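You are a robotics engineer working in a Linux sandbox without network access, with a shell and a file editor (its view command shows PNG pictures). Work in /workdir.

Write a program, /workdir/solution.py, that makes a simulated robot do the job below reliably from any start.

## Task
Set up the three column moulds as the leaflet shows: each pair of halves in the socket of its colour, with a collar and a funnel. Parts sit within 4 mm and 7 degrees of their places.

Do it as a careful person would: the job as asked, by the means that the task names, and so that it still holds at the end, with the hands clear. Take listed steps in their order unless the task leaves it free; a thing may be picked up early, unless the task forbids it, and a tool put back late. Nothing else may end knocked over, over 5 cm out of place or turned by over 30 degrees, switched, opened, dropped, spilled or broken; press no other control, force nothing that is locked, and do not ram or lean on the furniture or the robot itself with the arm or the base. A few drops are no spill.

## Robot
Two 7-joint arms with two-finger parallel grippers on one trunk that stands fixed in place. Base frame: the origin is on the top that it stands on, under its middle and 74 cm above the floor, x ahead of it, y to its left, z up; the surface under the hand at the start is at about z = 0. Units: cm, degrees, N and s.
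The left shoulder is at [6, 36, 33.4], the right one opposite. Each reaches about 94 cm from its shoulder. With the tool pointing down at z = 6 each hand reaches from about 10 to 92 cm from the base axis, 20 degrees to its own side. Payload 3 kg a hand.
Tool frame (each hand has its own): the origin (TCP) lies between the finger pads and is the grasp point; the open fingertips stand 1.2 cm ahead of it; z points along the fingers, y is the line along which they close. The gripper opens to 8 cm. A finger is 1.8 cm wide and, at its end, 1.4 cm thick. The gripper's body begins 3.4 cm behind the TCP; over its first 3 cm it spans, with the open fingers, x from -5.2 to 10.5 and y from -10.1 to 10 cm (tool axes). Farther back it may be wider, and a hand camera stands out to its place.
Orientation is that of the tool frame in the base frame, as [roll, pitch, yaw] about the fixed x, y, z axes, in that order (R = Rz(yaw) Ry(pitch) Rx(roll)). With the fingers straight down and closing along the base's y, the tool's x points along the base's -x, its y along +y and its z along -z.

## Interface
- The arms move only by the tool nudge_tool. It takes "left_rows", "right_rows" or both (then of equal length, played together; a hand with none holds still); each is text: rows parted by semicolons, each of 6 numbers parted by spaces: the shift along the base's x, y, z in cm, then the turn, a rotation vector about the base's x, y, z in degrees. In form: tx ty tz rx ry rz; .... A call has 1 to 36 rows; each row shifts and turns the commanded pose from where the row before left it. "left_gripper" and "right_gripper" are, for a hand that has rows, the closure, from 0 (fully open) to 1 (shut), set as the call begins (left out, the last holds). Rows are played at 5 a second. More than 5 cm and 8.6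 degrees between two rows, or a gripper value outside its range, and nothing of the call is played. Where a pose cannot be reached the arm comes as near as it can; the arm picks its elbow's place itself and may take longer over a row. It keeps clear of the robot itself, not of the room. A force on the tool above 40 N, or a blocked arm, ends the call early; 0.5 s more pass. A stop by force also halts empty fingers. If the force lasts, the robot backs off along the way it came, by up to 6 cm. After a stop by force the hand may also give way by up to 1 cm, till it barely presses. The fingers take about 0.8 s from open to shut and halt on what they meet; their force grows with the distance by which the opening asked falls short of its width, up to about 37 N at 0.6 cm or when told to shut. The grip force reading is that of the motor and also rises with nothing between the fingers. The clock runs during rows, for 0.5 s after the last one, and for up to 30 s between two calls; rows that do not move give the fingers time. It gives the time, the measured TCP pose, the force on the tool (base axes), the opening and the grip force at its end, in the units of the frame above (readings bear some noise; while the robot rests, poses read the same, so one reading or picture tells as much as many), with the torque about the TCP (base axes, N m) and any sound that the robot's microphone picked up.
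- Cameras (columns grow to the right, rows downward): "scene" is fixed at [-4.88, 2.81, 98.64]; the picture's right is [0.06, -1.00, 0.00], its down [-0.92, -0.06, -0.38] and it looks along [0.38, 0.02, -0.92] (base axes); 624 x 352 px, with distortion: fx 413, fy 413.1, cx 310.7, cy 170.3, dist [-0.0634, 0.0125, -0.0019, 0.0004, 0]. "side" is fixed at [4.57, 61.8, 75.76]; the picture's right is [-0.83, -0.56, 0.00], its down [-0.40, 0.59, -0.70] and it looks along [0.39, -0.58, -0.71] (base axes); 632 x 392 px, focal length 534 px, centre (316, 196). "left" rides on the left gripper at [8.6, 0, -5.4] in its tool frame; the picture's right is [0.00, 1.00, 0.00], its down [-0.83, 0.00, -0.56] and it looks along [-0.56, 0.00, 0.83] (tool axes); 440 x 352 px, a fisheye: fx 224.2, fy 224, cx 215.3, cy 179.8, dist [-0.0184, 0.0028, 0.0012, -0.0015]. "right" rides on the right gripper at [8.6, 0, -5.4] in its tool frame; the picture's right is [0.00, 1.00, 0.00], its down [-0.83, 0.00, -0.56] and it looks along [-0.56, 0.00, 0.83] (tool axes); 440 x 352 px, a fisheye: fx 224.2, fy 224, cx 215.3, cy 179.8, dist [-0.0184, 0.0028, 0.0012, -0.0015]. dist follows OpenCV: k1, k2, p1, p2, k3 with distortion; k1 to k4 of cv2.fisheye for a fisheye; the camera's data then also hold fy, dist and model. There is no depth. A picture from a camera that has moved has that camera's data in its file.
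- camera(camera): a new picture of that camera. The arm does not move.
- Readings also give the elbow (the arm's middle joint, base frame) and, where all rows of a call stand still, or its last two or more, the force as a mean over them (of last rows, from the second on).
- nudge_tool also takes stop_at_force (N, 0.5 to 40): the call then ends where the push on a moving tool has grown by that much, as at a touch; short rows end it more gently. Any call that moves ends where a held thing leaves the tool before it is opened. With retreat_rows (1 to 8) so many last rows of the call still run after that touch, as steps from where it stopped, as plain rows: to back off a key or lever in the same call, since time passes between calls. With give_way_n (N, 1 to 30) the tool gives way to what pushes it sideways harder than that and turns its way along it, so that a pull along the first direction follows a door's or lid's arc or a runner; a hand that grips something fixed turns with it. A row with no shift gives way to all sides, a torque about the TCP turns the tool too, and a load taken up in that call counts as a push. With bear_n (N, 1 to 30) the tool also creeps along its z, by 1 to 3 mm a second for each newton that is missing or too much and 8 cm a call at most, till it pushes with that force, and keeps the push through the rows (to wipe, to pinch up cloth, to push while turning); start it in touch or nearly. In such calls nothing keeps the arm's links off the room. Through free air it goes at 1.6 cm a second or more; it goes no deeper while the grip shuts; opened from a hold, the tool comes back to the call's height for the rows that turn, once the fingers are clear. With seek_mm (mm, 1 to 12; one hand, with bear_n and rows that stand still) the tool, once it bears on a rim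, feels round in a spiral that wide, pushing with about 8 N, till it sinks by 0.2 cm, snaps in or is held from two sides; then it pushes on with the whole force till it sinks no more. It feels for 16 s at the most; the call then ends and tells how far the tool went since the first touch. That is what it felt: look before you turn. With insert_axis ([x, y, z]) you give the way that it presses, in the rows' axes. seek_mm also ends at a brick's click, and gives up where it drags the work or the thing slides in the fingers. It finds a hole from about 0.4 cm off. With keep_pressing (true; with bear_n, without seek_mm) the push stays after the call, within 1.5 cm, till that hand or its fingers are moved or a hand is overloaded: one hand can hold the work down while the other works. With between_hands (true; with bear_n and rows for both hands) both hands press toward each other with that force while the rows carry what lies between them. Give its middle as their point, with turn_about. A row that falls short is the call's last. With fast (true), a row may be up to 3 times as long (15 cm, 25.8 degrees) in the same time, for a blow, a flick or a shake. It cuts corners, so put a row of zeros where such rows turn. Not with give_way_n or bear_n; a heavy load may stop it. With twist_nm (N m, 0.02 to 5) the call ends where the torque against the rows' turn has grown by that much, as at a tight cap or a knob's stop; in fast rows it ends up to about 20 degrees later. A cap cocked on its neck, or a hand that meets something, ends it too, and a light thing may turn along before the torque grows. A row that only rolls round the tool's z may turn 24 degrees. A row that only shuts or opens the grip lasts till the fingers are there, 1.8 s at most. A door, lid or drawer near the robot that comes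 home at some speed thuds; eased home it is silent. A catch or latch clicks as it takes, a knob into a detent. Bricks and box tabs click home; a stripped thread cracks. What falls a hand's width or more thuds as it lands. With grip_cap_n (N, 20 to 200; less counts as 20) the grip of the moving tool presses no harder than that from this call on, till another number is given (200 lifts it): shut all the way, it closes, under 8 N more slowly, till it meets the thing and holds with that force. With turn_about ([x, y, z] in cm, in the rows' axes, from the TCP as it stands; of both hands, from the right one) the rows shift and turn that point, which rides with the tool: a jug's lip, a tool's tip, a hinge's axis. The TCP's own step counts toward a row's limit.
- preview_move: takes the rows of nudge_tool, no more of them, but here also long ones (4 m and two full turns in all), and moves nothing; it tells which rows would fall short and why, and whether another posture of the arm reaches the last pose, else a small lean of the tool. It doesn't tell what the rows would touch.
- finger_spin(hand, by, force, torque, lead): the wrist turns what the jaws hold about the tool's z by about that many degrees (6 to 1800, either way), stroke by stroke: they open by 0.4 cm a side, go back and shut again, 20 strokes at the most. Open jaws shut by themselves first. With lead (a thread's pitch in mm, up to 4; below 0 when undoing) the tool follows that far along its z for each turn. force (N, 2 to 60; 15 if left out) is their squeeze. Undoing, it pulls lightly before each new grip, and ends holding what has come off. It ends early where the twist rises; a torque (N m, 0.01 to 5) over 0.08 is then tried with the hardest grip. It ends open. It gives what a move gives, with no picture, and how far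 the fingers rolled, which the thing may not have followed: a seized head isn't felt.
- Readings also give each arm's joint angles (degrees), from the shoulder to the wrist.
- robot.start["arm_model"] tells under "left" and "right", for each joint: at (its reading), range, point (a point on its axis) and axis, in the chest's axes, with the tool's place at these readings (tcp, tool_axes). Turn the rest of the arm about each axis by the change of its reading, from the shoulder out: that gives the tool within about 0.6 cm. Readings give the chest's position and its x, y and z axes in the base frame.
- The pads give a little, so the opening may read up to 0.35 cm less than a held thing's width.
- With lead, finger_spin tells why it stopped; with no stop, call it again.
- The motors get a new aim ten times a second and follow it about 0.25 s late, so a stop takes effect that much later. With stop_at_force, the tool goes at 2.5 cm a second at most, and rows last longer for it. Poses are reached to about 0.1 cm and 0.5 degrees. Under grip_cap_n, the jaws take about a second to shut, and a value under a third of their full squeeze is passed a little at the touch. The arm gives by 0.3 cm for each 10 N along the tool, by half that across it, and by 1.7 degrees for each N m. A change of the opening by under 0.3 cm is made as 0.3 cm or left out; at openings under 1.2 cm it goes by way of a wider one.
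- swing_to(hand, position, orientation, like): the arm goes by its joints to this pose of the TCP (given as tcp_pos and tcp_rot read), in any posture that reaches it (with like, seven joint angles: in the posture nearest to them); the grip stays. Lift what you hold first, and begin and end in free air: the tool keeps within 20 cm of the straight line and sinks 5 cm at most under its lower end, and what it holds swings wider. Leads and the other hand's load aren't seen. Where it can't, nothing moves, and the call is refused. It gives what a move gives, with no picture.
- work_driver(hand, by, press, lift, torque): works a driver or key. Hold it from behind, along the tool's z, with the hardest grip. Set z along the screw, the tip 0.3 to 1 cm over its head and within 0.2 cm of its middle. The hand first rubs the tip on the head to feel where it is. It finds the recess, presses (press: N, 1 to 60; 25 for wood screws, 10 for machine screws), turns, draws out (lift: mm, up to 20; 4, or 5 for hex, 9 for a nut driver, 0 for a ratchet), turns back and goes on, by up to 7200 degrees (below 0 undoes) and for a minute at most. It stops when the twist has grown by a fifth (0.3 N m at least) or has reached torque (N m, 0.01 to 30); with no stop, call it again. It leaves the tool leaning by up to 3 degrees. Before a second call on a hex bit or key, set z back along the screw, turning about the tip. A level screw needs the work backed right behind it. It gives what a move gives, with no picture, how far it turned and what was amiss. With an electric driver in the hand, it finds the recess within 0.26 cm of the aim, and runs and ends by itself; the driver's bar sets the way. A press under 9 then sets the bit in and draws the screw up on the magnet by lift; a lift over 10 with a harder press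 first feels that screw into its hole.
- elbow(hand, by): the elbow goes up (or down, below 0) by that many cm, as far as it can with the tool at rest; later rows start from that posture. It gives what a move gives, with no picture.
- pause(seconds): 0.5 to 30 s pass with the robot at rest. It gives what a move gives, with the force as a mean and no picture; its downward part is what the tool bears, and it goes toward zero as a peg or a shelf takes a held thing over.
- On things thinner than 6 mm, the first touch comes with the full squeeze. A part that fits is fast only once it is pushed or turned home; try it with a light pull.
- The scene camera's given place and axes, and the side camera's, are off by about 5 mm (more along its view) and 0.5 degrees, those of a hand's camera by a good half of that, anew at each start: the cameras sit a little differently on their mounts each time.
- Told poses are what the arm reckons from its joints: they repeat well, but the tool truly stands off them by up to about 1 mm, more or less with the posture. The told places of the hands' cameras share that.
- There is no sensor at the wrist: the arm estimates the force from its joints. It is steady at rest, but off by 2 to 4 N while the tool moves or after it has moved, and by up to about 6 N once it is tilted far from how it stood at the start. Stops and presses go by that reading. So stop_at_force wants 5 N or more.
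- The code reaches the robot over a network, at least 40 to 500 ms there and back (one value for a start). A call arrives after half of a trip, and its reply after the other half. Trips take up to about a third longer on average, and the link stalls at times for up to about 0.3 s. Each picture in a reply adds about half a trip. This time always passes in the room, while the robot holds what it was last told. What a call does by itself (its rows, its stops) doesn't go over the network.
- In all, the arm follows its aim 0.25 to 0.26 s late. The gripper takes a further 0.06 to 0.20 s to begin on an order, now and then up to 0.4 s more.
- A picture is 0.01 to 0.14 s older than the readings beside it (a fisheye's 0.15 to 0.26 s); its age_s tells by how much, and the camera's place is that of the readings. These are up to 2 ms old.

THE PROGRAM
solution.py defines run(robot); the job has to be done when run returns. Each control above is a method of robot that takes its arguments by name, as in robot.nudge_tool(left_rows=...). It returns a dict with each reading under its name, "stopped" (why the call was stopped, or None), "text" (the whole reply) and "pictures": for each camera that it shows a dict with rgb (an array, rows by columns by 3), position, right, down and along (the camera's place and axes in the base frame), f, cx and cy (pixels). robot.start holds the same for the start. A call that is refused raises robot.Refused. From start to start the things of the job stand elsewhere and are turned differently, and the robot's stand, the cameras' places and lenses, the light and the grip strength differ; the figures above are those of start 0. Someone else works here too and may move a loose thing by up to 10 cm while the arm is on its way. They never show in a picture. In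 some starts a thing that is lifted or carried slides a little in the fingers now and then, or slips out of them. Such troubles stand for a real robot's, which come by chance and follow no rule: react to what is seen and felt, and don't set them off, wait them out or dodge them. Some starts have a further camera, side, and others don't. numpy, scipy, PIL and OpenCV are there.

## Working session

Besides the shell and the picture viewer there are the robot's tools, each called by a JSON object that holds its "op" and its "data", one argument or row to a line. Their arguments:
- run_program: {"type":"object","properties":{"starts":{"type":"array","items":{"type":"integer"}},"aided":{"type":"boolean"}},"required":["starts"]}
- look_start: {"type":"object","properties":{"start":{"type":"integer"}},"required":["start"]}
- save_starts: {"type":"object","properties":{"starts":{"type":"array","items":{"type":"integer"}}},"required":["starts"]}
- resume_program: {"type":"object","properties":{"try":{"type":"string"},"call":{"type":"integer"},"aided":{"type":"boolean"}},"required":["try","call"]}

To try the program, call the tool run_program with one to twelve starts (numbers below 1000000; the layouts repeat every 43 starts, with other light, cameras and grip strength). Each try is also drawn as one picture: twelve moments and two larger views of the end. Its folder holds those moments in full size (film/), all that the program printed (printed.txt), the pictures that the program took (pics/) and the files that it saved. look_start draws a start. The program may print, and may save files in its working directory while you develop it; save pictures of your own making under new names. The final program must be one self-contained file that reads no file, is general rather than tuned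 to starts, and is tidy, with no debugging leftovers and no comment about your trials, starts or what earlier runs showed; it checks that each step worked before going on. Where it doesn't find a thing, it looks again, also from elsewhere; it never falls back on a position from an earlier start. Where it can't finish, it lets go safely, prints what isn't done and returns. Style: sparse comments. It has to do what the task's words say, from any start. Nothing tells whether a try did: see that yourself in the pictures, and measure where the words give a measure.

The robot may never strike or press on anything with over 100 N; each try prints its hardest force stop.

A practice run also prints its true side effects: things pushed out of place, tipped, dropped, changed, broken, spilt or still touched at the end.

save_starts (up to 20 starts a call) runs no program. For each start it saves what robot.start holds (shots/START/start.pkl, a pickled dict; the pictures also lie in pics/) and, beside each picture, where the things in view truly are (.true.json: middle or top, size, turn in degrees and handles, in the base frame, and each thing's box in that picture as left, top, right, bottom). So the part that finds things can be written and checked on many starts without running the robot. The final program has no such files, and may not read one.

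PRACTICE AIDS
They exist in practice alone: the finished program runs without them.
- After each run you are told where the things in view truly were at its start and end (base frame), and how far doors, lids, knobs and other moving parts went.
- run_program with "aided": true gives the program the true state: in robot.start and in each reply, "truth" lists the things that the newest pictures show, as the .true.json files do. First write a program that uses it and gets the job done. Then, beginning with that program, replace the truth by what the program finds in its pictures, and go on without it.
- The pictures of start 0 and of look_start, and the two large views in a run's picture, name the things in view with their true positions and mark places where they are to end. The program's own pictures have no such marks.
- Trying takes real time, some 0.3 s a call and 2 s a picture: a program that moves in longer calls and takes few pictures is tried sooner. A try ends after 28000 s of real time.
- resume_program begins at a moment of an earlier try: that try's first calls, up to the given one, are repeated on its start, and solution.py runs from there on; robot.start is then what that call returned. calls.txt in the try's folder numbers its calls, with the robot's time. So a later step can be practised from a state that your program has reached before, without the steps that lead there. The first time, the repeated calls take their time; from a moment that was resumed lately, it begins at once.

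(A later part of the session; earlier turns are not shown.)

```bash
cd /workdir; cat > dev/ov2.py <<'E'
import pickle,json,glob,numpy as np,cv2
for s in range(60):
    th={}
    for f in glob.glob(f'shots/{s}/pics/*.true.json'):
        for t in json.load(open(f))['things']:
            th[(t['name'],tuple(t['centre']))]=t
    print(s,end=' ')
    for k,t in sorted(th.items()):
        if 'size' not in t: print('\n NOSIZE',t); continue
        if any(w in t['name'] for w in('collar','pouring')): print(t['name'].split()[1][0],*t['centre'],int(t['yaw']),t['tilt'],end=' | ')
    print()
    print('      ',end='')
    for k,t in sorted(th.items()):
        if 'half' in t['name'] and 'size' in t: print(t['name'][0],*t['centre'],int(t['yaw']),t['tilt'],end=' | ')
    print()
for g in range(4):
    ims=[pickle.load(open(f'shots/{s}/start.pkl','rb'))['pictures']['scene']['rgb'][:,:,::-1] for s in range(g*12,g*12+12)]
    ims=[cv2.putText(np.ascontiguousarray(cv2.resize(i,(624,352))),str(g*12+k),(5,25),0,1,(0,0,255),2) for k,i in enumerate(ims)]
    cv2.imwrite(f'tmp/ov{g}.png',np.vstack([np.hstack(ims[r*3:r*3+3]) for r in range(4)]))
E
python3 dev/ov2.py
```

```text
0 c 26.9 -19.9 2.4 -90 0 | c 33.5 -19.9 2.4 -90 0 | c 40.1 -19.9 2.4 -90 0 | f 26.9 -27.3 2.6 90 0 | f 33.5 -27.3 2.6 90 0 | f 40.1 -27.3 2.6 90 0 | 
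      g 26.9 31.1 6.3 -90 0 | g 32.5 23.9 6.3 -90 0 | p 32.5 31.1 6.3 90 0 | p 38.1 23.9 6.3 90 0 | y 26.9 23.9 6.3 90 0 | y 38.1 31.1 6.3 -90 0 | 
1 c 26.9 -24.9 2.4 -90 0 | c 33.5 -24.9 2.4 -90 0 | c 43.3 -23.4 2.4 115 0 | f 26.9 -32.3 2.6 90 0 | f 33.5 -32.3 2.6 90 0 | f 40.1 -32.3 2.6 90 0 | 
      g 26.9 26.1 6.3 -90 0 | g 32.5 18.9 6.3 -90 0 | p 32.5 26.1 6.3 90 0 | p 38.1 18.9 6.3 90 0 | y 26.9 18.9 6.3 90 0 | y 38.1 26.1 6.3 -90 0 | 
2 c 22.8 -24.2 2.2 -152 26 | c 32.7 -23.6 2.4 -58 0 | c 42.2 -22.3 2.4 132 0 | f 26.9 -32.3 2.6 90 0 | f 33.5 -32.3 2.6 90 0 | f 40.1 -32.3 2.6 90 0 | 
      g 26.9 26.1 6.3 -90 0 | g 32.5 18.9 6.3 -90 0 | p 32.5 26.1 6.3 90 0 | p 38.1 18.9 6.3 90 0 | y 26.9 18.9 6.3 90 0 | y 38.1 26.1 6.3 -90 0 | 
3 c 22.8 -15.6 2.1 -178 33 | c 32.0 -12.4 2.4 44 0 | c 42.9 -15.5 2.4 -109 0 | f 26.9 -22.3 2.6 90 0 | f 33.5 -22.3 2.6 90 0 | f 40.6 -27.7 2.3 17 0 | 
      g 26.9 36.1 6.3 -90 0 | g 32.5 28.9 6.3 -90 0 | p 32.5 36.1 6.3 90 0 | p 38.1 28.9 6.3 90 0 | y 26.9 28.9 6.3 90 0 | y 38.1 36.1 6.3 -90 0 | 
4 c 26.9 -14.9 2.4 -90 0 | c 33.5 -14.9 2.4 -90 0 | c 42.0 -19.2 2.4 74 0 | f 26.4 -30.3 1.8 -12 64 | f 33.5 -22.3 2.6 90 0 | f 43.5 -27.9 2.3 84 0 | 
      g 26.9 36.1 6.3 -90 0 | g 32.5 28.9 6.3 -90 0 | p 32.5 36.1 6.3 90 0 | p 38.1 28.9 6.3 90 0 | y 26.9 28.9 6.3 90 0 | y 38.1 36.1 6.3 -90 0 | 
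5 c 26.9 -24.9 2.4 -90 0 | c 33.5 -24.9 2.4 -90 0 | c 40.1 -24.9 2.4 -90 0 | f 25.3 -40.2 1.7 83 61 | f 33.5 -32.3 2.6 90 0 | f 40.1 -32.3 2.6 90 0 | 
      g 26.9 26.1 6.3 -90 0 | g 32.5 18.9 6.3 -90 0 | p 32.5 26.1 6.3 90 0 | p 38.1 18.9 6.3 90 0 | y 26.9 18.9 6.3 90 0 | y 38.1 26.1 6.3 -90 0 | 
6 c 22.3 -13.2 2.4 -88 0 | c 28.9 -13.0 2.4 -88 0 | c 35.5 -12.8 2.4 -88 0 | f 22.6 -20.6 2.6 92 0 | f 29.2 -20.4 2.6 92 0 | f 35.8 -20.2 2.6 92 0 | 
      g 21.9 36.1 6.3 -90 0 | g 27.5 28.9 6.3 -90 0 | p 27.5 36.1 6.3 90 0 | p 33.1 28.9 6.3 90 0 | y 21.9 28.9 6.3 90 0 | y 33.1 36.1 6.3 -90 0 | 
7 c 20.6 -23.7 2.4 -138 0 | c 28.5 -24.9 2.4 -90 0 | c 35.1 -24.9 2.4 -90 0 | f 21.9 -32.3 2.6 90 0 | f 28.5 -32.3 2.6 90 0 | f 35.1 -32.3 2.6 90 0 | 
      g 21.9 26.1 6.3 -90 0 | g 27.5 18.9 6.3 -90 0 | p 27.5 26.1 6.3 90 0 | p 33.1 18.9 6.3 90 0 | y 21.9 18.9 6.3 90 0 | y 33.1 26.1 6.3 -90 0 | 
8 c 27.7 -11.1 2.4 -85 0 | c 34.3 -10.5 2.4 -85 0 | c 40.9 -9.9 2.4 -85 0 | 
 NOSIZE {'name': 'pink face cloth', 'centre': [36.0, 64.4, 1.8], 'corners': [[23.4, 63.6, 0.5], [46.5, 56.8, 2.1], [44.3, 65.7, 2.3], [27.2, 70.5, 0.9]], 'top_z': 4.9, 'own_corners': [[33.5, 66.0, 0.3], [23.4, 63.6, 0.5], [27.4, 61.9, 2.3], [43.0, 56.6, 0.3]], 'lies_open': 0.36, 'box': [244, -33, 377, 122]}
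f 28.4 -18.5 2.6 95 0 | f 35.0 -17.9 2.6 95 0 | f 41.6 -17.3 2.6 95 0 | 
      g 26.9 41.1 6.3 -90 0 | g 32.5 33.9 6.3 -90 0 | p 32.5 41.1 6.3 90 0 | p 38.1 33.9 6.3 90 0 | y 26.9 33.9 6.3 90 0 | y 38.1 41.1 6.3 -90 0 | 
9 c 26.7 -10.0 2.4 -87 0 | c 33.3 -9.7 2.4 -87 0 | c 42.3 -9.0 2.4 173 0 | f 27.1 -17.4 2.6 93 0 | f 33.7 -17.1 2.6 93 0 | f 40.3 -16.7 2.6 93 0 | 
      g 26.9 41.1 6.3 -90 0 | g 32.5 33.9 6.3 -90 0 | p 32.5 41.1 6.3 90 0 | p 38.1 33.9 6.3 90 0 | y 26.9 33.9 6.3 90 0 | y 38.1 41.1 6.3 -90 0 | 
10 c 16.9 -19.9 2.4 -90 0 | c 23.5 -19.9 2.4 -90 0 | c 30.1 -19.9 2.4 -90 0 | f 16.9 -27.3 2.6 90 0 | f 23.5 -27.3 2.6 90 0 | f 30.1 -27.3 2.6 90 0 | 
      g 16.9 31.1 6.3 -90 0 | g 22.5 23.9 6.3 -90 0 | p 22.5 31.1 6.3 90 0 | p 28.1 23.9 6.3 90 0 | y 16.9 23.9 6.3 90 0 | y 28.1 31.1 6.3 -90 0 | 
11 c 26.9 -24.4 2.4 -89 0 | c 33.5 -24.3 2.4 -89 0 | c 40.1 -24.1 2.4 -89 0 | f 27.0 -31.8 2.6 91 0 | f 33.6 -31.7 2.6 91 0 | f 40.2 -31.5 2.6 91 0 | 
      g 26.9 26.1 6.3 -90 0 | g 32.5 18.9 6.3 -90 0 | p 32.5 26.1 6.3 90 0 | p 38.1 18.9 6.3 90 0 | y 26.9 18.9 6.3 90 0 | y 38.1 26.1 6.3 -90 0 | 
12 c 21.6 -20.2 2.4 -98 0 | c 28.2 -21.0 2.4 -98 0 | c 38.8 -19.7 1.8 -79 23 | f 18.8 -35.0 1.8 -179 61 | f 27.2 -28.4 2.6 82 0 | f 33.7 -29.3 2.6 82 0 | 
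      g 21.9 31.1 6.3 -90 0 | g 27.5 23.9 6.3 -90 0 | p 27.5 31.1 6.3 90 0 | p 33.1 23.9 6.3 90 0 | y 21.9 18.9 5.5 5 0 | y 21.9 23.9 6.3 90 0 | 
13 c 21.0 -18.2 2.4 -90 0 | c 28.5 -19.9 2.4 -90 0 | c 35.1 -19.9 2.4 -90 0 | f 21.9 -27.3 2.6 90 0 | f 28.5 -27.3 2.6 90 0 | f 35.1 -27.3 2.6 90 0 | 
      g 21.7 29.1 6.3 -81 0 | g 28.4 23.0 6.3 -81 0 | p 27.2 30.1 6.3 99 0 | p 33.9 23.9 6.3 99 0 | y 22.9 22.0 6.3 99 0 | y 32.8 31.0 6.3 -81 0 | 
14 c 21.8 -16.6 2.4 -79 0 | c 28.3 -15.4 2.4 -79 0 | c 34.8 -14.2 2.4 -79 0 | f 23.2 -23.9 2.6 101 0 | f 29.7 -22.7 2.6 101 0 | f 36.2 -21.5 2.6 101 0 | 
      g 21.9 36.1 6.3 -90 0 | g 27.5 28.9 6.3 -90 0 | p 27.5 36.1 6.3 90 0 | p 33.1 28.9 6.3 90 0 | y 21.9 28.9 6.3 90 0 | y 36.1 40.5 5.5 -54 0 | 
15 c 17.5 -11.8 1.9 -90 34 | c 28.5 -9.9 2.4 -90 0 | c 34.8 -8.2 2.4 94 0 | f 20.8 -25.1 1.8 -31 64 | f 28.5 -17.3 2.6 90 0 | f 35.1 -17.3 2.6 90 0 | 
      g 21.9 41.1 6.3 -90 0 | g 27.5 33.9 6.3 -90 0 | p 27.5 41.1 6.3 90 0 | p 33.1 33.9 6.3 90 0 | y 21.9 33.9 6.3 90 0 | y 33.1 41.1 6.3 -90 0 | 
16 c 21.9 -14.9 2.4 -90 0 | c 28.5 -14.9 2.4 -90 0 | c 35.1 -14.9 2.4 -90 0 | f 21.9 -22.3 2.6 90 0 | f 28.5 -22.3 2.6 90 0 | f 35.6 -27.7 2.3 7 0 | 
      g 21.9 36.1 6.3 -90 0 | g 27.5 28.9 6.3 -90 0 | p 27.5 36.1 6.3 90 0 | p 33.1 28.9 6.3 90 0 | y 21.9 28.9 6.3 90 0 | y 33.1 36.1 6.3 -90 0 | 
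17 c 26.3 -12.4 2.4 -65 0 | c 34.0 -14.1 2.4 -91 0 | c 43.1 -13.5 2.4 -77 0 | 
 NOSIZE {'name': 'pink face cloth', 'centre': [36.0, 59.4, 1.8], 'corners': [[23.4, 58.6, 0.5], [46.5, 51.8, 2.1], [44.3, 60.7, 2.3], [27.2, 65.5, 0.9]], 'top_z': 4.9, 'own_corners': [[33.5, 61.0, 0.3], [23.4, 58.6, 0.5], [27.4, 56.9, 2.3], [43.0, 51.6, 0.3]], 'lies_open': 0.36, 'box': [220, -34, 350, 120]}
f 27.2 -21.3 2.6 89 0 | f 33.8 -21.5 2.6 89 0 | f 40.4 -21.7 2.6 89 0 | 
      g 26.9 36.1 6.3 -90 0 | g 32.5 28.9 6.3 -90 0 | p 32.5 36.1 6.3 90 0 | p 38.1 28.9 6.3 90 0 | y 26.9 28.9 6.3 90 0 | y 38.1 36.1 6.3 -90 0 | 
18 c 19.9 -7.9 2.4 34 0 | c 28.8 -9.3 2.4 -90 0 | c 35.4 -9.2 2.4 -90 0 | 
 NOSIZE {'name': 'pink face cloth', 'centre': [31.0, 64.4, 1.8], 'corners': [[18.4, 63.6, 0.5], [41.5, 56.8, 2.1], [39.3, 65.7, 2.3], [22.2, 70.5, 0.9]], 'top_z': 4.9, 'own_corners': [[28.5, 66.0, 0.3], [18.4, 63.6, 0.5], [22.4, 61.9, 2.3], [38.0, 56.6, 0.3]], 'lies_open': 0.36, 'box': [231, -34, 379, 142]}
f 22.3 -16.7 2.6 90 0 | f 28.9 -16.7 2.6 90 0 | f 35.5 -16.6 2.6 90 0 | 
      g 21.9 41.1 6.3 -90 0 | g 27.5 33.9 6.3 -90 0 | p 27.5 41.1 6.3 90 0 | p 33.1 33.9 6.3 90 0 | y 21.9 33.9 6.3 90 0 | y 33.1 41.1 6.3 -90 0 | 
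19 c 21.9 -19.9 2.4 -90 0 | c 28.5 -19.9 2.4 -90 0 | c 35.1 -19.9 2.4 -90 0 | f 22.1 -34.0 1.7 -177 63 | f 28.5 -27.3 2.6 90 0 | f 35.1 -27.3 2.6 90 0 | 
      g 21.9 31.1 6.3 -90 0 | g 27.5 23.9 6.3 -90 0 | p 27.5 31.1 6.3 90 0 | p 33.1 23.9 6.3 90 0 | y 33.1 31.1 6.3 -90 0 | y 37.2 26.3 5.5 86 0 | 
20 c 21.9 -19.9 2.4 -90 0 | c 28.5 -19.9 2.4 -90 0 | c 35.1 -19.9 2.4 -90 0 | f 18.3 -32.7 2.3 -159 0 | f 28.5 -27.3 2.6 90 0 | f 35.1 -27.3 2.6 90 0 | 
      g 21.9 31.1 6.3 -90 0 | g 27.5 23.9 6.3 -90 0 | p 27.5 31.1 6.3 90 0 | p 33.1 23.9 6.3 90 0 | y 21.9 23.9 6.3 90 0 | y 33.1 31.1 6.3 -90 0 | 
21 c 26.3 -25.0 2.4 -89 0 | c 32.9 -24.8 2.4 -89 0 | c 39.5 -24.7 2.4 -89 0 | f 26.5 -32.4 2.6 91 0 | f 33.1 -32.2 2.6 91 0 | f 39.7 -32.1 2.6 91 0 | 
      g 26.9 26.1 6.3 -90 0 | g 32.5 18.9 6.3 -90 0 | p 32.5 26.1 6.3 90 0 | p 38.1 18.9 6.3 90 0 | y 26.9 18.9 6.3 90 0 | y 38.1 26.1 6.3 -90 0 | 
22 c 22.2 -10.4 2.4 -85 0 | c 28.8 -9.9 2.4 -85 0 | c 35.9 -8.2 2.4 -56 0 | 
 NOSIZE {'name': 'pink face cloth', 'centre': [31.0, 64.4, 1.8], 'corners': [[18.4, 63.6, 0.5], [41.6, 56.7, 2.1], [39.4, 65.7, 2.3], [22.3, 70.5, 0.9]], 'top_z': 4.9, 'own_corners': [[28.5, 66.0, 0.3], [18.4, 63.6, 0.5], [22.4, 61.9, 2.3], [38.0, 56.6, 0.3]], 'lies_open': 0.36, 'box': [238, -50, 364, 86]}
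f 22.9 -17.8 2.6 95 0 | f 29.4 -17.2 2.6 95 0 | f 36.0 -16.7 2.6 95 0 | 
      g 21.9 41.1 6.3 -90 0 | g 27.5 33.9 6.3 -90 0 | p 27.5 41.1 6.3 90 0 | p 33.1 33.9 6.3 90 0 | y 21.9 33.9 6.3 90 0 | y 33.1 41.1 6.3 -90 0 | 
23 c 21.9 -24.9 2.4 -90 0 | c 28.5 -24.9 2.4 -90 0 | c 35.8 -26.2 2.4 -33 0 | f 21.9 -32.3 2.6 90 0 | f 28.5 -32.3 2.6 90 0 | f 37.9 -37.9 2.3 160 0 | 
      g 21.9 26.1 6.3 -90 0 | g 27.5 18.9 6.3 -90 0 | p 27.5 26.1 6.3 90 0 | p 33.1 18.9 6.3 90 0 | y 24.8 31.1 5.5 176 0 | y 33.1 26.1 6.3 -90 0 | 
24 c 25.5 -23.0 2.4 17 0 | c 33.5 -24.9 2.4 -90 0 | c 40.1 -24.9 2.4 -90 0 | f 26.9 -32.3 2.6 90 0 | f 33.5 -32.3 2.6 90 0 | f 40.1 -32.3 2.6 90 0 | 
      g 26.9 26.1 6.3 -90 0 | g 32.5 18.9 6.3 -90 0 | p 32.5 26.1 6.3 90 0 | p 38.1 18.9 6.3 90 0 | y 26.9 18.9 6.3 90 0 | y 42.0 23.9 5.5 89 0 | 
25 c 21.9 -24.9 2.4 -90 0 | c 28.5 -24.9 2.4 -90 0 | c 36.3 -23.4 2.4 -105 0 | f 21.9 -32.3 2.6 90 0 | f 28.0 -37.2 2.3 82 10 | f 35.1 -32.3 2.6 90 0 | 
      g 22.0 24.9 6.3 -84 0 | g 28.3 18.4 6.3 -84 0 | p 27.5 25.5 6.3 96 0 | p 33.9 19.0 6.3 96 0 | y 22.7 17.8 6.3 96 0 | y 33.1 26.1 6.3 -84 0 | 
26 c 25.9 -12.1 2.4 -146 0 | c 33.5 -14.9 2.4 -90 0 | c 40.1 -14.9 2.4 -90 0 | f 23.5 -30.2 1.8 -44 64 | f 33.5 -22.3 2.6 90 0 | f 40.1 -22.3 2.6 90 0 | 
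      g 26.9 36.1 6.3 -90 0 | g 32.5 28.9 6.3 -90 0 | p 32.5 36.1 6.3 90 0 | p 38.1 28.9 6.3 90 0 | y 26.9 28.9 6.3 90 0 | y 38.1 36.1 6.3 -90 0 | 
27 c 24.9 -25.3 2.4 163 0 | c 34.4 -22.8 2.4 100 0 | c 42.4 -25.8 2.4 -155 0 | f 27.4 -32.7 2.6 91 0 | f 34.0 -32.6 2.6 91 0 | f 40.6 -32.5 2.6 91 0 | 
      g 26.9 26.1 6.3 -90 0 | g 32.5 18.9 6.3 -90 0 | p 32.5 26.1 6.3 90 0 | p 38.1 18.9 6.3 90 0 | y 26.9 18.9 6.3 90 0 | y 38.1 26.1 6.3 -90 0 | 
28 c 25.1 -20.8 2.4 0 0 | c 33.5 -19.9 2.4 -90 0 | c 40.1 -19.9 2.4 -90 0 | f 26.9 -27.3 2.6 90 0 | f 33.5 -27.3 2.6 90 0 | f 40.1 -27.3 2.6 90 0 | 
      g 26.9 31.1 6.3 -90 0 | g 32.5 23.9 6.3 -90 0 | p 32.5 31.1 6.3 90 0 | p 38.1 23.9 6.3 90 0 | y 24.8 19.0 5.5 1 0 | y 38.1 31.1 6.3 -90 0 | 
29 c 23.9 -18.2 2.4 -51 0 | c 33.2 -18.4 2.4 -89 0 | c 43.0 -17.6 2.4 29 0 | f 26.7 -25.9 2.6 91 0 | f 33.3 -25.8 2.6 91 0 | f 39.9 -25.7 2.6 91 0 | 
      g 26.9 31.1 6.3 -90 0 | g 32.5 23.9 6.3 -90 0 | p 32.5 31.1 6.3 90 0 | p 38.1 23.9 6.3 90 0 | y 26.9 23.9 6.3 90 0 | y 38.1 31.1 6.3 -90 0 | 
30 c 26.9 -9.9 2.4 -90 0 | c 33.5 -9.9 2.4 -90 0 | c 40.1 -9.9 2.4 -90 0 | 
 NOSIZE {'name': 'pink face cloth', 'centre': [36.0, 64.4, 1.8], 'corners': [[23.4, 63.6, 0.5], [46.6, 56.7, 2.1], [44.4, 65.7, 2.3], [27.3, 70.5, 0.9]], 'top_z': 4.9, 'own_corners': [[33.5, 66.0, 0.3], [23.4, 63.6, 0.5], [27.4, 61.9, 2.3], [43.0, 56.6, 0.3]], 'lies_open': 0.36, 'box': [232, -13, 349, 130]}
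f 26.9 -17.3 2.6 90 0 | f 33.5 -17.3 2.6 90 0 | f 40.1 -17.3 2.6 90 0 | 
      g 26.9 41.1 6.3 -90 0 | g 32.5 33.9 6.3 -90 0 | p 32.5 41.1 6.3 90 0 | p 38.1 33.9 6.3 90 0 | y 26.9 33.9 6.3 90 0 | y 38.1 41.1 6.3 -90 0 | 
31 c 23.2 -19.9 2.4 7 0 | c 33.2 -19.0 2.4 -140 0 | c 40.4 -18.1 2.4 -88 0 | f 26.7 -27.8 2.6 92 0 | f 33.3 -27.7 2.6 92 0 | f 39.9 -27.5 2.6 92 0 | 
      g 26.9 31.1 6.3 -90 0 | g 32.5 23.9 6.3 -90 0 | p 32.5 31.1 6.3 90 0 | p 38.1 23.9 6.3 90 0 | y 26.9 23.9 6.3 90 0 | y 38.1 31.1 6.3 -90 0 | 
32 c 21.9 -14.9 2.4 -90 0 | c 28.5 -14.9 2.4 -90 0 | c 35.1 -14.9 2.4 -90 0 | f 19.3 -29.9 1.8 160 63 | f 28.5 -22.3 2.6 90 0 | f 35.1 -22.3 2.6 90 0 | 
      g 21.9 36.1 6.3 -90 0 | g 27.5 28.9 6.3 -90 0 | p 27.5 36.1 6.3 90 0 | p 33.1 28.9 6.3 90 0 | y 21.9 28.9 6.3 90 0 | y 33.1 36.1 6.3 -90 0 | 
33 c 26.4 -19.5 2.4 -89 0 | c 33.0 -19.3 2.4 -89 0 | c 39.6 -19.2 2.4 -89 0 | f 26.4 -32.4 2.3 144 0 | f 33.2 -26.7 2.6 91 0 | f 39.8 -26.5 2.6 91 0 | 
      g 26.9 31.1 6.3 -90 0 | g 32.5 23.9 6.3 -90 0 | p 32.5 31.1 6.3 90 0 | p 38.1 23.9 6.3 90 0 | y 38.1 31.1 6.3 -90 0 | y 42.1 22.0 5.5 90 0 | 
34 c 26.9 -9.9 2.4 -90 0 | c 33.5 -9.9 2.4 -90 0 | c 40.1 -9.9 2.4 -90 0 | 
 NOSIZE {'name': 'pink face cloth', 'centre': [36.0, 64.4, 1.8], 'corners': [[23.4, 63.6, 0.5], [46.6, 56.7, 2.1], [44.4, 65.7, 2.3], [27.3, 70.5, 0.9]], 'top_z': 4.9, 'own_corners': [[33.5, 66.0, 0.3], [23.4, 63.6, 0.5], [27.4, 61.9, 2.3], [43.0, 56.6, 0.3]], 'lies_open': 0.36, 'box': [253, -48, 402, 120]}
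f 26.9 -17.3 2.6 90 0 | f 33.5 -17.3 2.6 90 0 | f 41.9 -25.1 1.8 35 61 | 
      g 26.9 41.1 6.3 -90 0 | g 32.5 33.9 6.3 -90 0 | p 32.5 41.1 6.3 90 0 | p 38.1 33.9 6.3 90 0 | y 26.9 33.9 6.3 90 0 | y 38.1 41.1 6.3 -90 0 | 
35 c 16.9 -19.9 2.4 -90 0 | c 23.5 -19.9 2.4 -90 0 | c 33.6 -16.8 1.9 -162 21 | f 16.9 -27.3 2.6 90 0 | f 23.5 -27.3 2.6 90 0 | f 30.1 -27.3 2.6 90 0 | 
      g 16.9 31.1 6.3 -90 0 | g 22.5 23.9 6.3 -90 0 | p 22.5 31.1 6.3 90 0 | p 28.1 23.9 6.3 90 0 | y 16.9 23.9 6.3 90 0 | y 28.1 31.1 6.3 -90 0 | 
36 c 21.9 -19.9 2.4 -90 0 | c 28.7 -18.6 2.4 -78 0 | c 35.1 -19.9 2.4 -90 0 | f 21.9 -27.3 2.6 90 0 | f 28.5 -27.3 2.6 90 0 | f 35.1 -27.3 2.6 90 0 | 
      g 27.5 23.9 6.3 -90 0 | g 33.1 36.1 5.5 180 0 | p 27.5 31.1 6.3 90 0 | p 33.1 23.9 6.3 90 0 | y 21.9 23.9 6.3 90 0 | y 33.1 31.1 6.3 -90 0 | 
37 c 19.3 -19.9 2.4 173 0 | c 28.7 -19.3 2.4 -96 0 | c 35.3 -20.0 2.4 -96 0 | f 21.4 -26.0 2.6 84 0 | f 27.9 -26.6 2.6 84 0 | f 34.5 -27.3 2.6 84 0 | 
      g 21.9 31.1 6.3 -90 0 | g 27.5 23.9 6.3 -90 0 | p 27.5 31.1 6.3 90 0 | p 33.1 23.9 6.3 90 0 | y 21.9 23.9 6.3 90 0 | y 33.1 31.1 6.3 -90 0 | 
38 c 27.4 -23.0 2.4 -91 0 | c 34.0 -23.1 2.4 -91 0 | c 40.6 -23.2 2.4 -91 0 | f 27.3 -30.4 2.6 89 0 | f 33.9 -30.5 2.6 89 0 | f 40.5 -30.6 2.6 89 0 | 
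      g 26.4 31.2 5.5 -179 0 | g 32.5 18.9 6.3 -90 0 | p 32.5 26.1 6.3 90 0 | p 38.1 18.9 6.3 90 0 | y 26.9 18.9 6.3 90 0 | y 38.1 26.1 6.3 -90 0 | 
39 c 26.7 -29.3 2.4 -126 0 | c 33.5 -24.9 2.4 -90 0 | c 44.3 -25.6 2.1 -6 30 | f 26.7 -37.5 2.3 -9 0 | f 33.5 -32.3 2.6 90 0 | f 40.1 -32.3 2.6 90 0 | 
      g 26.9 26.1 6.3 -90 0 | g 32.5 18.9 6.3 -90 0 | p 32.5 26.1 6.3 90 0 | p 38.1 18.9 6.3 90 0 | y 26.9 18.9 6.3 90 0 | y 38.1 26.1 6.3 -90 0 | 
40 c 21.9 -14.9 2.4 -90 0 | c 28.6 -12.4 2.4 -171 0 | c 37.5 -15.1 2.4 140 0 | f 21.9 -22.3 2.6 90 0 | f 28.5 -22.3 2.6 90 0 | f 35.1 -22.3 2.6 90 0 | 
      g 21.9 36.1 6.3 -90 0 | g 27.5 28.9 6.3 -90 0 | p 27.5 36.1 6.3 90 0 | p 33.1 28.9 6.3 90 0 | y 21.9 28.9 6.3 90 0 | y 33.1 36.1 6.3 -90 0 | 
41 c 26.8 -7.9 2.4 -90 0 | c 33.4 -8.0 2.4 -90 0 | c 40.0 -8.0 2.4 -90 0 | 
 NOSIZE {'name': 'pink face cloth', 'centre': [36.0, 64.4, 1.8], 'corners': [[23.4, 63.6, 0.5], [46.5, 56.8, 2.1], [44.3, 65.7, 2.3], [27.2, 70.5, 0.9]], 'top_z': 4.9, 'own_corners': [[33.5, 66.0, 0.3], [23.4, 63.6, 0.5], [27.4, 61.9, 2.3], [43.0, 56.6, 0.3]], 'lies_open': 0.36, 'box': [241, -26, 362, 115]}
f 26.8 -15.3 2.6 90 0 | f 33.4 -15.4 2.6 90 0 | f 40.0 -15.4 2.6 90 0 | 
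      g 26.9 41.1 6.3 -90 0 | g 32.5 33.9 6.3 -90 0 | p 32.5 41.1 6.3 90 0 | p 38.1 33.9 6.3 90 0 | y 26.9 33.9 6.3 90 0 | y 38.1 41.1 6.3 -90 0 | 
42 c 18.9 -14.7 2.4 143 0 | c 28.5 -14.9 2.4 -90 0 | c 37.1 -17.7 2.4 -32 0 | f 18.7 -27.9 2.3 163 0 | f 28.5 -22.3 2.6 90 0 | f 35.8 -27.9 2.3 -36 0 | 
      g 21.9 36.1 6.3 -90 0 | g 27.5 28.9 6.3 -90 0 | p 27.5 36.1 6.3 90 0 | p 33.1 28.9 6.3 90 0 | y 18.2 24.8 5.5 148 0 | y 33.1 36.1 6.3 -90 0 | 
43 c 26.9 -19.9 2.4 -90 0 | c 33.5 -19.9 2.4 -90 0 | c 40.1 -19.9 2.4 -90 0 | f 26.9 -27.3 2.6 90 0 | f 33.5 -27.3 2.6 90 0 | f 40.1 -27.3 2.6 90 0 | 
      g 26.9 31.1 6.3 -90 0 | g 32.5 23.9 6.3 -90 0 | p 32.5 31.1 6.3 90 0 | p 38.1 23.9 6.3 90 0 | y 26.9 23.9 6.3 90 0 | y 38.1 31.1 6.3 -90 0 | 
44 c 26.9 -24.9 2.4 -90 0 | c 33.5 -24.9 2.4 -90 0 | c 43.3 -23.4 2.4 115 0 | f 26.9 -32.3 2.6 90 0 | f 33.5 -32.3 2.6 90 0 | f 40.1 -32.3 2.6 90 0 | 
      g 26.9 26.1 6.3 -90 0 | g 32.5 18.9 6.3 -90 0 | p 32.5 26.1 6.3 90 0 | p 38.1 18.9 6.3 90 0 | y 26.9 18.9 6.3 90 0 | y 38.1 26.1 6.3 -90 0 | 
45 c 22.8 -24.2 2.2 -152 26 | c 32.7 -23.6 2.4 -58 0 | c 42.2 -22.3 2.4 132 0 | f 26.9 -32.3 2.6 90 0 | f 33.5 -32.3 2.6 90 0 | f 40.1 -32.3 2.6 90 0 | 
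      g 26.9 26.1 6.3 -90 0 | g 32.5 18.9 6.3 -90 0 | p 32.5 26.1 6.3 90 0 | p 38.1 18.9 6.3 90 0 | y 26.9 18.9 6.3 90 0 | y 38.1 26.1 6.3 -90 0 | 
46 c 22.8 -15.6 2.1 -178 33 | c 32.0 -12.4 2.4 44 0 | c 42.9 -15.5 2.4 -109 0 | f 26.9 -22.3 2.6 90 0 | f 33.5 -22.3 2.6 90 0 | f 40.6 -27.7 2.3 17 0 | 
      g 26.9 36.1 6.3 -90 0 | g 32.5 28.9 6.3 -90 0 | p 32.5 36.1 6.3 90 0 | p 38.1 28.9 6.3 90 0 | y 26.9 28.9 6.3 90 0 | y 38.1 36.1 6.3 -90 0 | 
47 c 26.9 -14.9 2.4 -90 0 | c 33.5 -14.9 2.4 -90 0 | c 42.0 -19.2 2.4 74 0 | f 26.4 -30.3 1.8 -12 64 | f 33.5 -22.3 2.6 90 0 | f 43.5 -27.9 2.3 84 0 | 
      g 26.9 36.1 6.3 -90 0 | g 32.5 28.9 6.3 -90 0 | p 32.5 36.1 6.3 90 0 | p 38.1 28.9 6.3 90 0 | y 26.9 28.9 6.3 90 0 | y 38.1 36.1 6.3 -90 0 | 
48 c 26.9 -24.9 2.4 -90 0 | c 33.5 -24.9 2.4 -90 0 | c 40.1 -24.9 2.4 -90 0 | f 25.3 -40.2 1.7 83 61 | f 33.5 -32.3 2.6 90 0 | f 40.1 -32.3 2.6 90 0 | 
      g 26.9 26.1 6.3 -90 0 | g 32.5 18.9 6.3 -90 0 | p 32.5 26.1 6.3 90 0 | p 38.1 18.9 6.3 90 0 | y 26.9 18.9 6.3 90 0 | y 38.1 26.1 6.3 -90 0 | 
49 c 22.3 -13.2 2.4 -88 0 | c 28.9 -13.0 2.4 -88 0 | c 35.5 -12.8 2.4 -88 0 | f 22.6 -20.6 2.6 92 0 | f 29.2 -20.4 2.6 92 0 | f 35.8 -20.2 2.6 92 0 | 
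      g 21.9 36.1 6.3 -90 0 | g 27.5 28.9 6.3 -90 0 | p 27.5 36.1 6.3 90 0 | p 33.1 28.9 6.3 90 0 | y 21.9 28.9 6.3 90 0 | y 33.1 36.1 6.3 -90 0 | 
50 c 20.6 -23.7 2.4 -138 0 | c 28.5 -24.9 2.4 -90 0 | c 35.1 -24.9 2.4 -90 0 | f 21.9 -32.3 2.6 90 0 | f 28.5 -32.3 2.6 90 0 | f 35.1 -32.3 2.6 90 0 | 
      g 21.9 26.1 6.3 -90 0 | g 27.5 18.9 6.3 -90 0 | p 27.5 26.1 6.3 90 0 | p 33.1 18.9 6.3 90 0 | y 21.9 18.9 6.3 90 0 | y 33.1 26.1 6.3 -90 0 | 
51 c 27.7 -11.1 2.4 -85 0 | c 34.3 -10.5 2.4 -85 0 | c 40.9 -9.9 2.4 -85 0 | f 28.4 -18.5 2.6 95 0 | f 35.0 -17.9 2.6 95 0 | f 41.6 -17.3 2.6 95 0 | 
      g 26.9 41.1 6.3 -90 0 | g 32.5 33.9 6.3 -90 0 | p 32.5 41.1 6.3 90 0 | p 38.1 33.9 6.3 90 0 | y 26.9 33.9 6.3 90 0 | y 38.1 41.1 6.3 -90 0 | 
52 c 26.7 -10.0 2.4 -87 0 | c 33.3 -9.7 2.4 -87 0 | c 42.3 -9.0 2.4 173 0 | 
 NOSIZE {'name': 'pink face cloth', 'centre': [36.0, 64.4, 1.8], 'corners': [[23.4, 63.6, 0.5], [46.6, 56.7, 2.1], [44.4, 65.7, 2.3], [27.3, 70.5, 0.9]], 'top_z': 4.9, 'own_corners': [[33.5, 66.0, 0.3], [23.4, 63.6, 0.5], [27.4, 61.9, 2.3], [43.0, 56.6, 0.3]], 'lies_open': 0.36, 'box': [289, 17, 409, 173]}
f 27.1 -17.4 2.6 93 0 | f 33.7 -17.1 2.6 93 0 | f 40.3 -16.7 2.6 93 0 | 
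      g 26.9 41.1 6.3 -90 0 | g 32.5 33.9 6.3 -90 0 | p 32.5 41.1 6.3 90 0 | p 38.1 33.9 6.3 90 0 | y 26.9 33.9 6.3 90 0 | y 38.1 41.1 6.3 -90 0 | 
53 c 16.9 -19.9 2.4 -90 0 | c 23.5 -19.9 2.4 -90 0 | c 30.1 -19.9 2.4 -90 0 | f 16.9 -27.3 2.6 90 0 | f 23.5 -27.3 2.6 90 0 | f 30.1 -27.3 2.6 90 0 | 
      g 16.9 31.1 6.3 -90 0 | g 22.5 23.9 6.3 -90 0 | p 22.5 31.1 6.3 90 0 | p 28.1 23.9 6.3 90 0 | y 16.9 23.9 6.3 90 0 | y 28.1 31.1 6.3 -90 0 | 
54 c 26.9 -24.4 2.4 -89 0 | c 33.5 -24.2 2.4 -89 0 | c 40.1 -24.1 2.4 -89 0 | f 27.0 -31.8 2.6 91 0 | f 33.6 -31.6 2.6 91 0 | f 40.2 -31.5 2.6 91 0 | 
      g 26.9 26.1 6.3 -90 0 | g 32.5 18.9 6.3 -90 0 | p 32.5 26.1 6.3 90 0 | p 38.1 18.9 6.3 90 0 | y 26.9 18.9 6.3 90 0 | y 38.1 26.1 6.3 -90 0 | 
55 c 21.6 -20.2 2.4 -98 0 | c 28.2 -21.0 2.4 -98 0 | c 38.8 -19.7 1.8 -79 23 | f 18.8 -35.0 1.8 -179 61 | f 27.2 -28.4 2.6 82 0 | f 33.7 -29.3 2.6 82 0 | 
      g 21.9 31.1 6.3 -90 0 | g 27.5 23.9 6.3 -90 0 | p 27.5 31.1 6.3 90 0 | p 33.1 23.9 6.3 90 0 | y 21.9 18.9 5.5 5 0 | y 21.9 23.9 6.3 90 0 | 
56 c 21.0 -18.2 2.4 -90 0 | c 28.5 -19.9 2.4 -90 0 | c 35.1 -19.9 2.4 -90 0 | f 21.9 -27.3 2.6 90 0 | f 28.5 -27.3 2.6 90 0 | f 35.1 -27.3 2.6 90 0 | 
      g 21.7 29.1 6.3 -81 0 | g 28.4 23.0 6.3 -81 0 | p 27.2 30.1 6.3 99 0 | p 33.9 23.9 6.3 99 0 | y 22.9 22.0 6.3 99 0 | y 32.8 31.0 6.3 -81 0 | 
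57 c 21.8 -16.6 2.4 -79 0 | c 28.3 -15.4 2.4 -79 0 | c 34.8 -14.2 2.4 -79 0 | f 23.2 -23.9 2.6 101 0 | f 29.7 -22.7 2.6 101 0 | f 36.2 -21.5 2.6 101 0 | 
      g 21.9 36.1 6.3 -90 0 | g 27.5 28.9 6.3 -90 0 | p 27.5 36.1 6.3 90 0 | p 33.1 28.9 6.3 90 0 | y 21.9 28.9 6.3 90 0 | y 36.1 40.5 5.5 -54 0 | 
58 c 17.5 -11.8 1.9 -90 34 | c 28.5 -9.9 2.4 -90 0 | c 34.8 -8.2 2.4 94 0 | 
 NOSIZE {'name': 'pink face cloth', 'centre': [31.0, 64.4, 1.8], 'corners': [[18.4, 63.6, 0.5], [41.5, 56.8, 2.1], [39.3, 65.7, 2.3], [22.2, 70.5, 0.9]], 'top_z': 4.9, 'own_corners': [[28.5, 66.0, 0.3], [18.4, 63.6, 0.5], [22.4, 61.9, 2.3], [38.0, 56.6, 0.3]], 'lies_open': 0.36, 'box': [235, -63, 382, 92]}
f 20.8 -25.1 1.8 -31 64 | f 28.5 -17.3 2.6 90 0 | f 35.1 -17.3 2.6 90 0 | 
      g 21.9 41.1 6.3 -90 0 | g 27.5 33.9 6.3 -90 0 | p 27.5 41.1 6.3 90 0 | p 33.1 33.9 6.3 90 0 | y 21.9 33.9 6.3 90 0 | y 33.1 41.1 6.3 -90 0 | 
59 c 21.9 -14.9 2.4 -90 0 | c 28.5 -14.9 2.4 -90 0 | c 35.1 -14.9 2.4 -90 0 | f 21.9 -22.3 2.6 90 0 | f 28.5 -22.3 2.6 90 0 | f 35.6 -27.7 2.3 7 0 | 
      g 21.9 36.1 6.3 -90 0 | g 27.5 28.9 6.3 -90 0 | p 27.5 36.1 6.3 90 0 | p 33.1 28.9 6.3 90 0 | y 21.9 28.9 6.3 90 0 | y 33.1 36.1 6.3 -90 0 | 
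```

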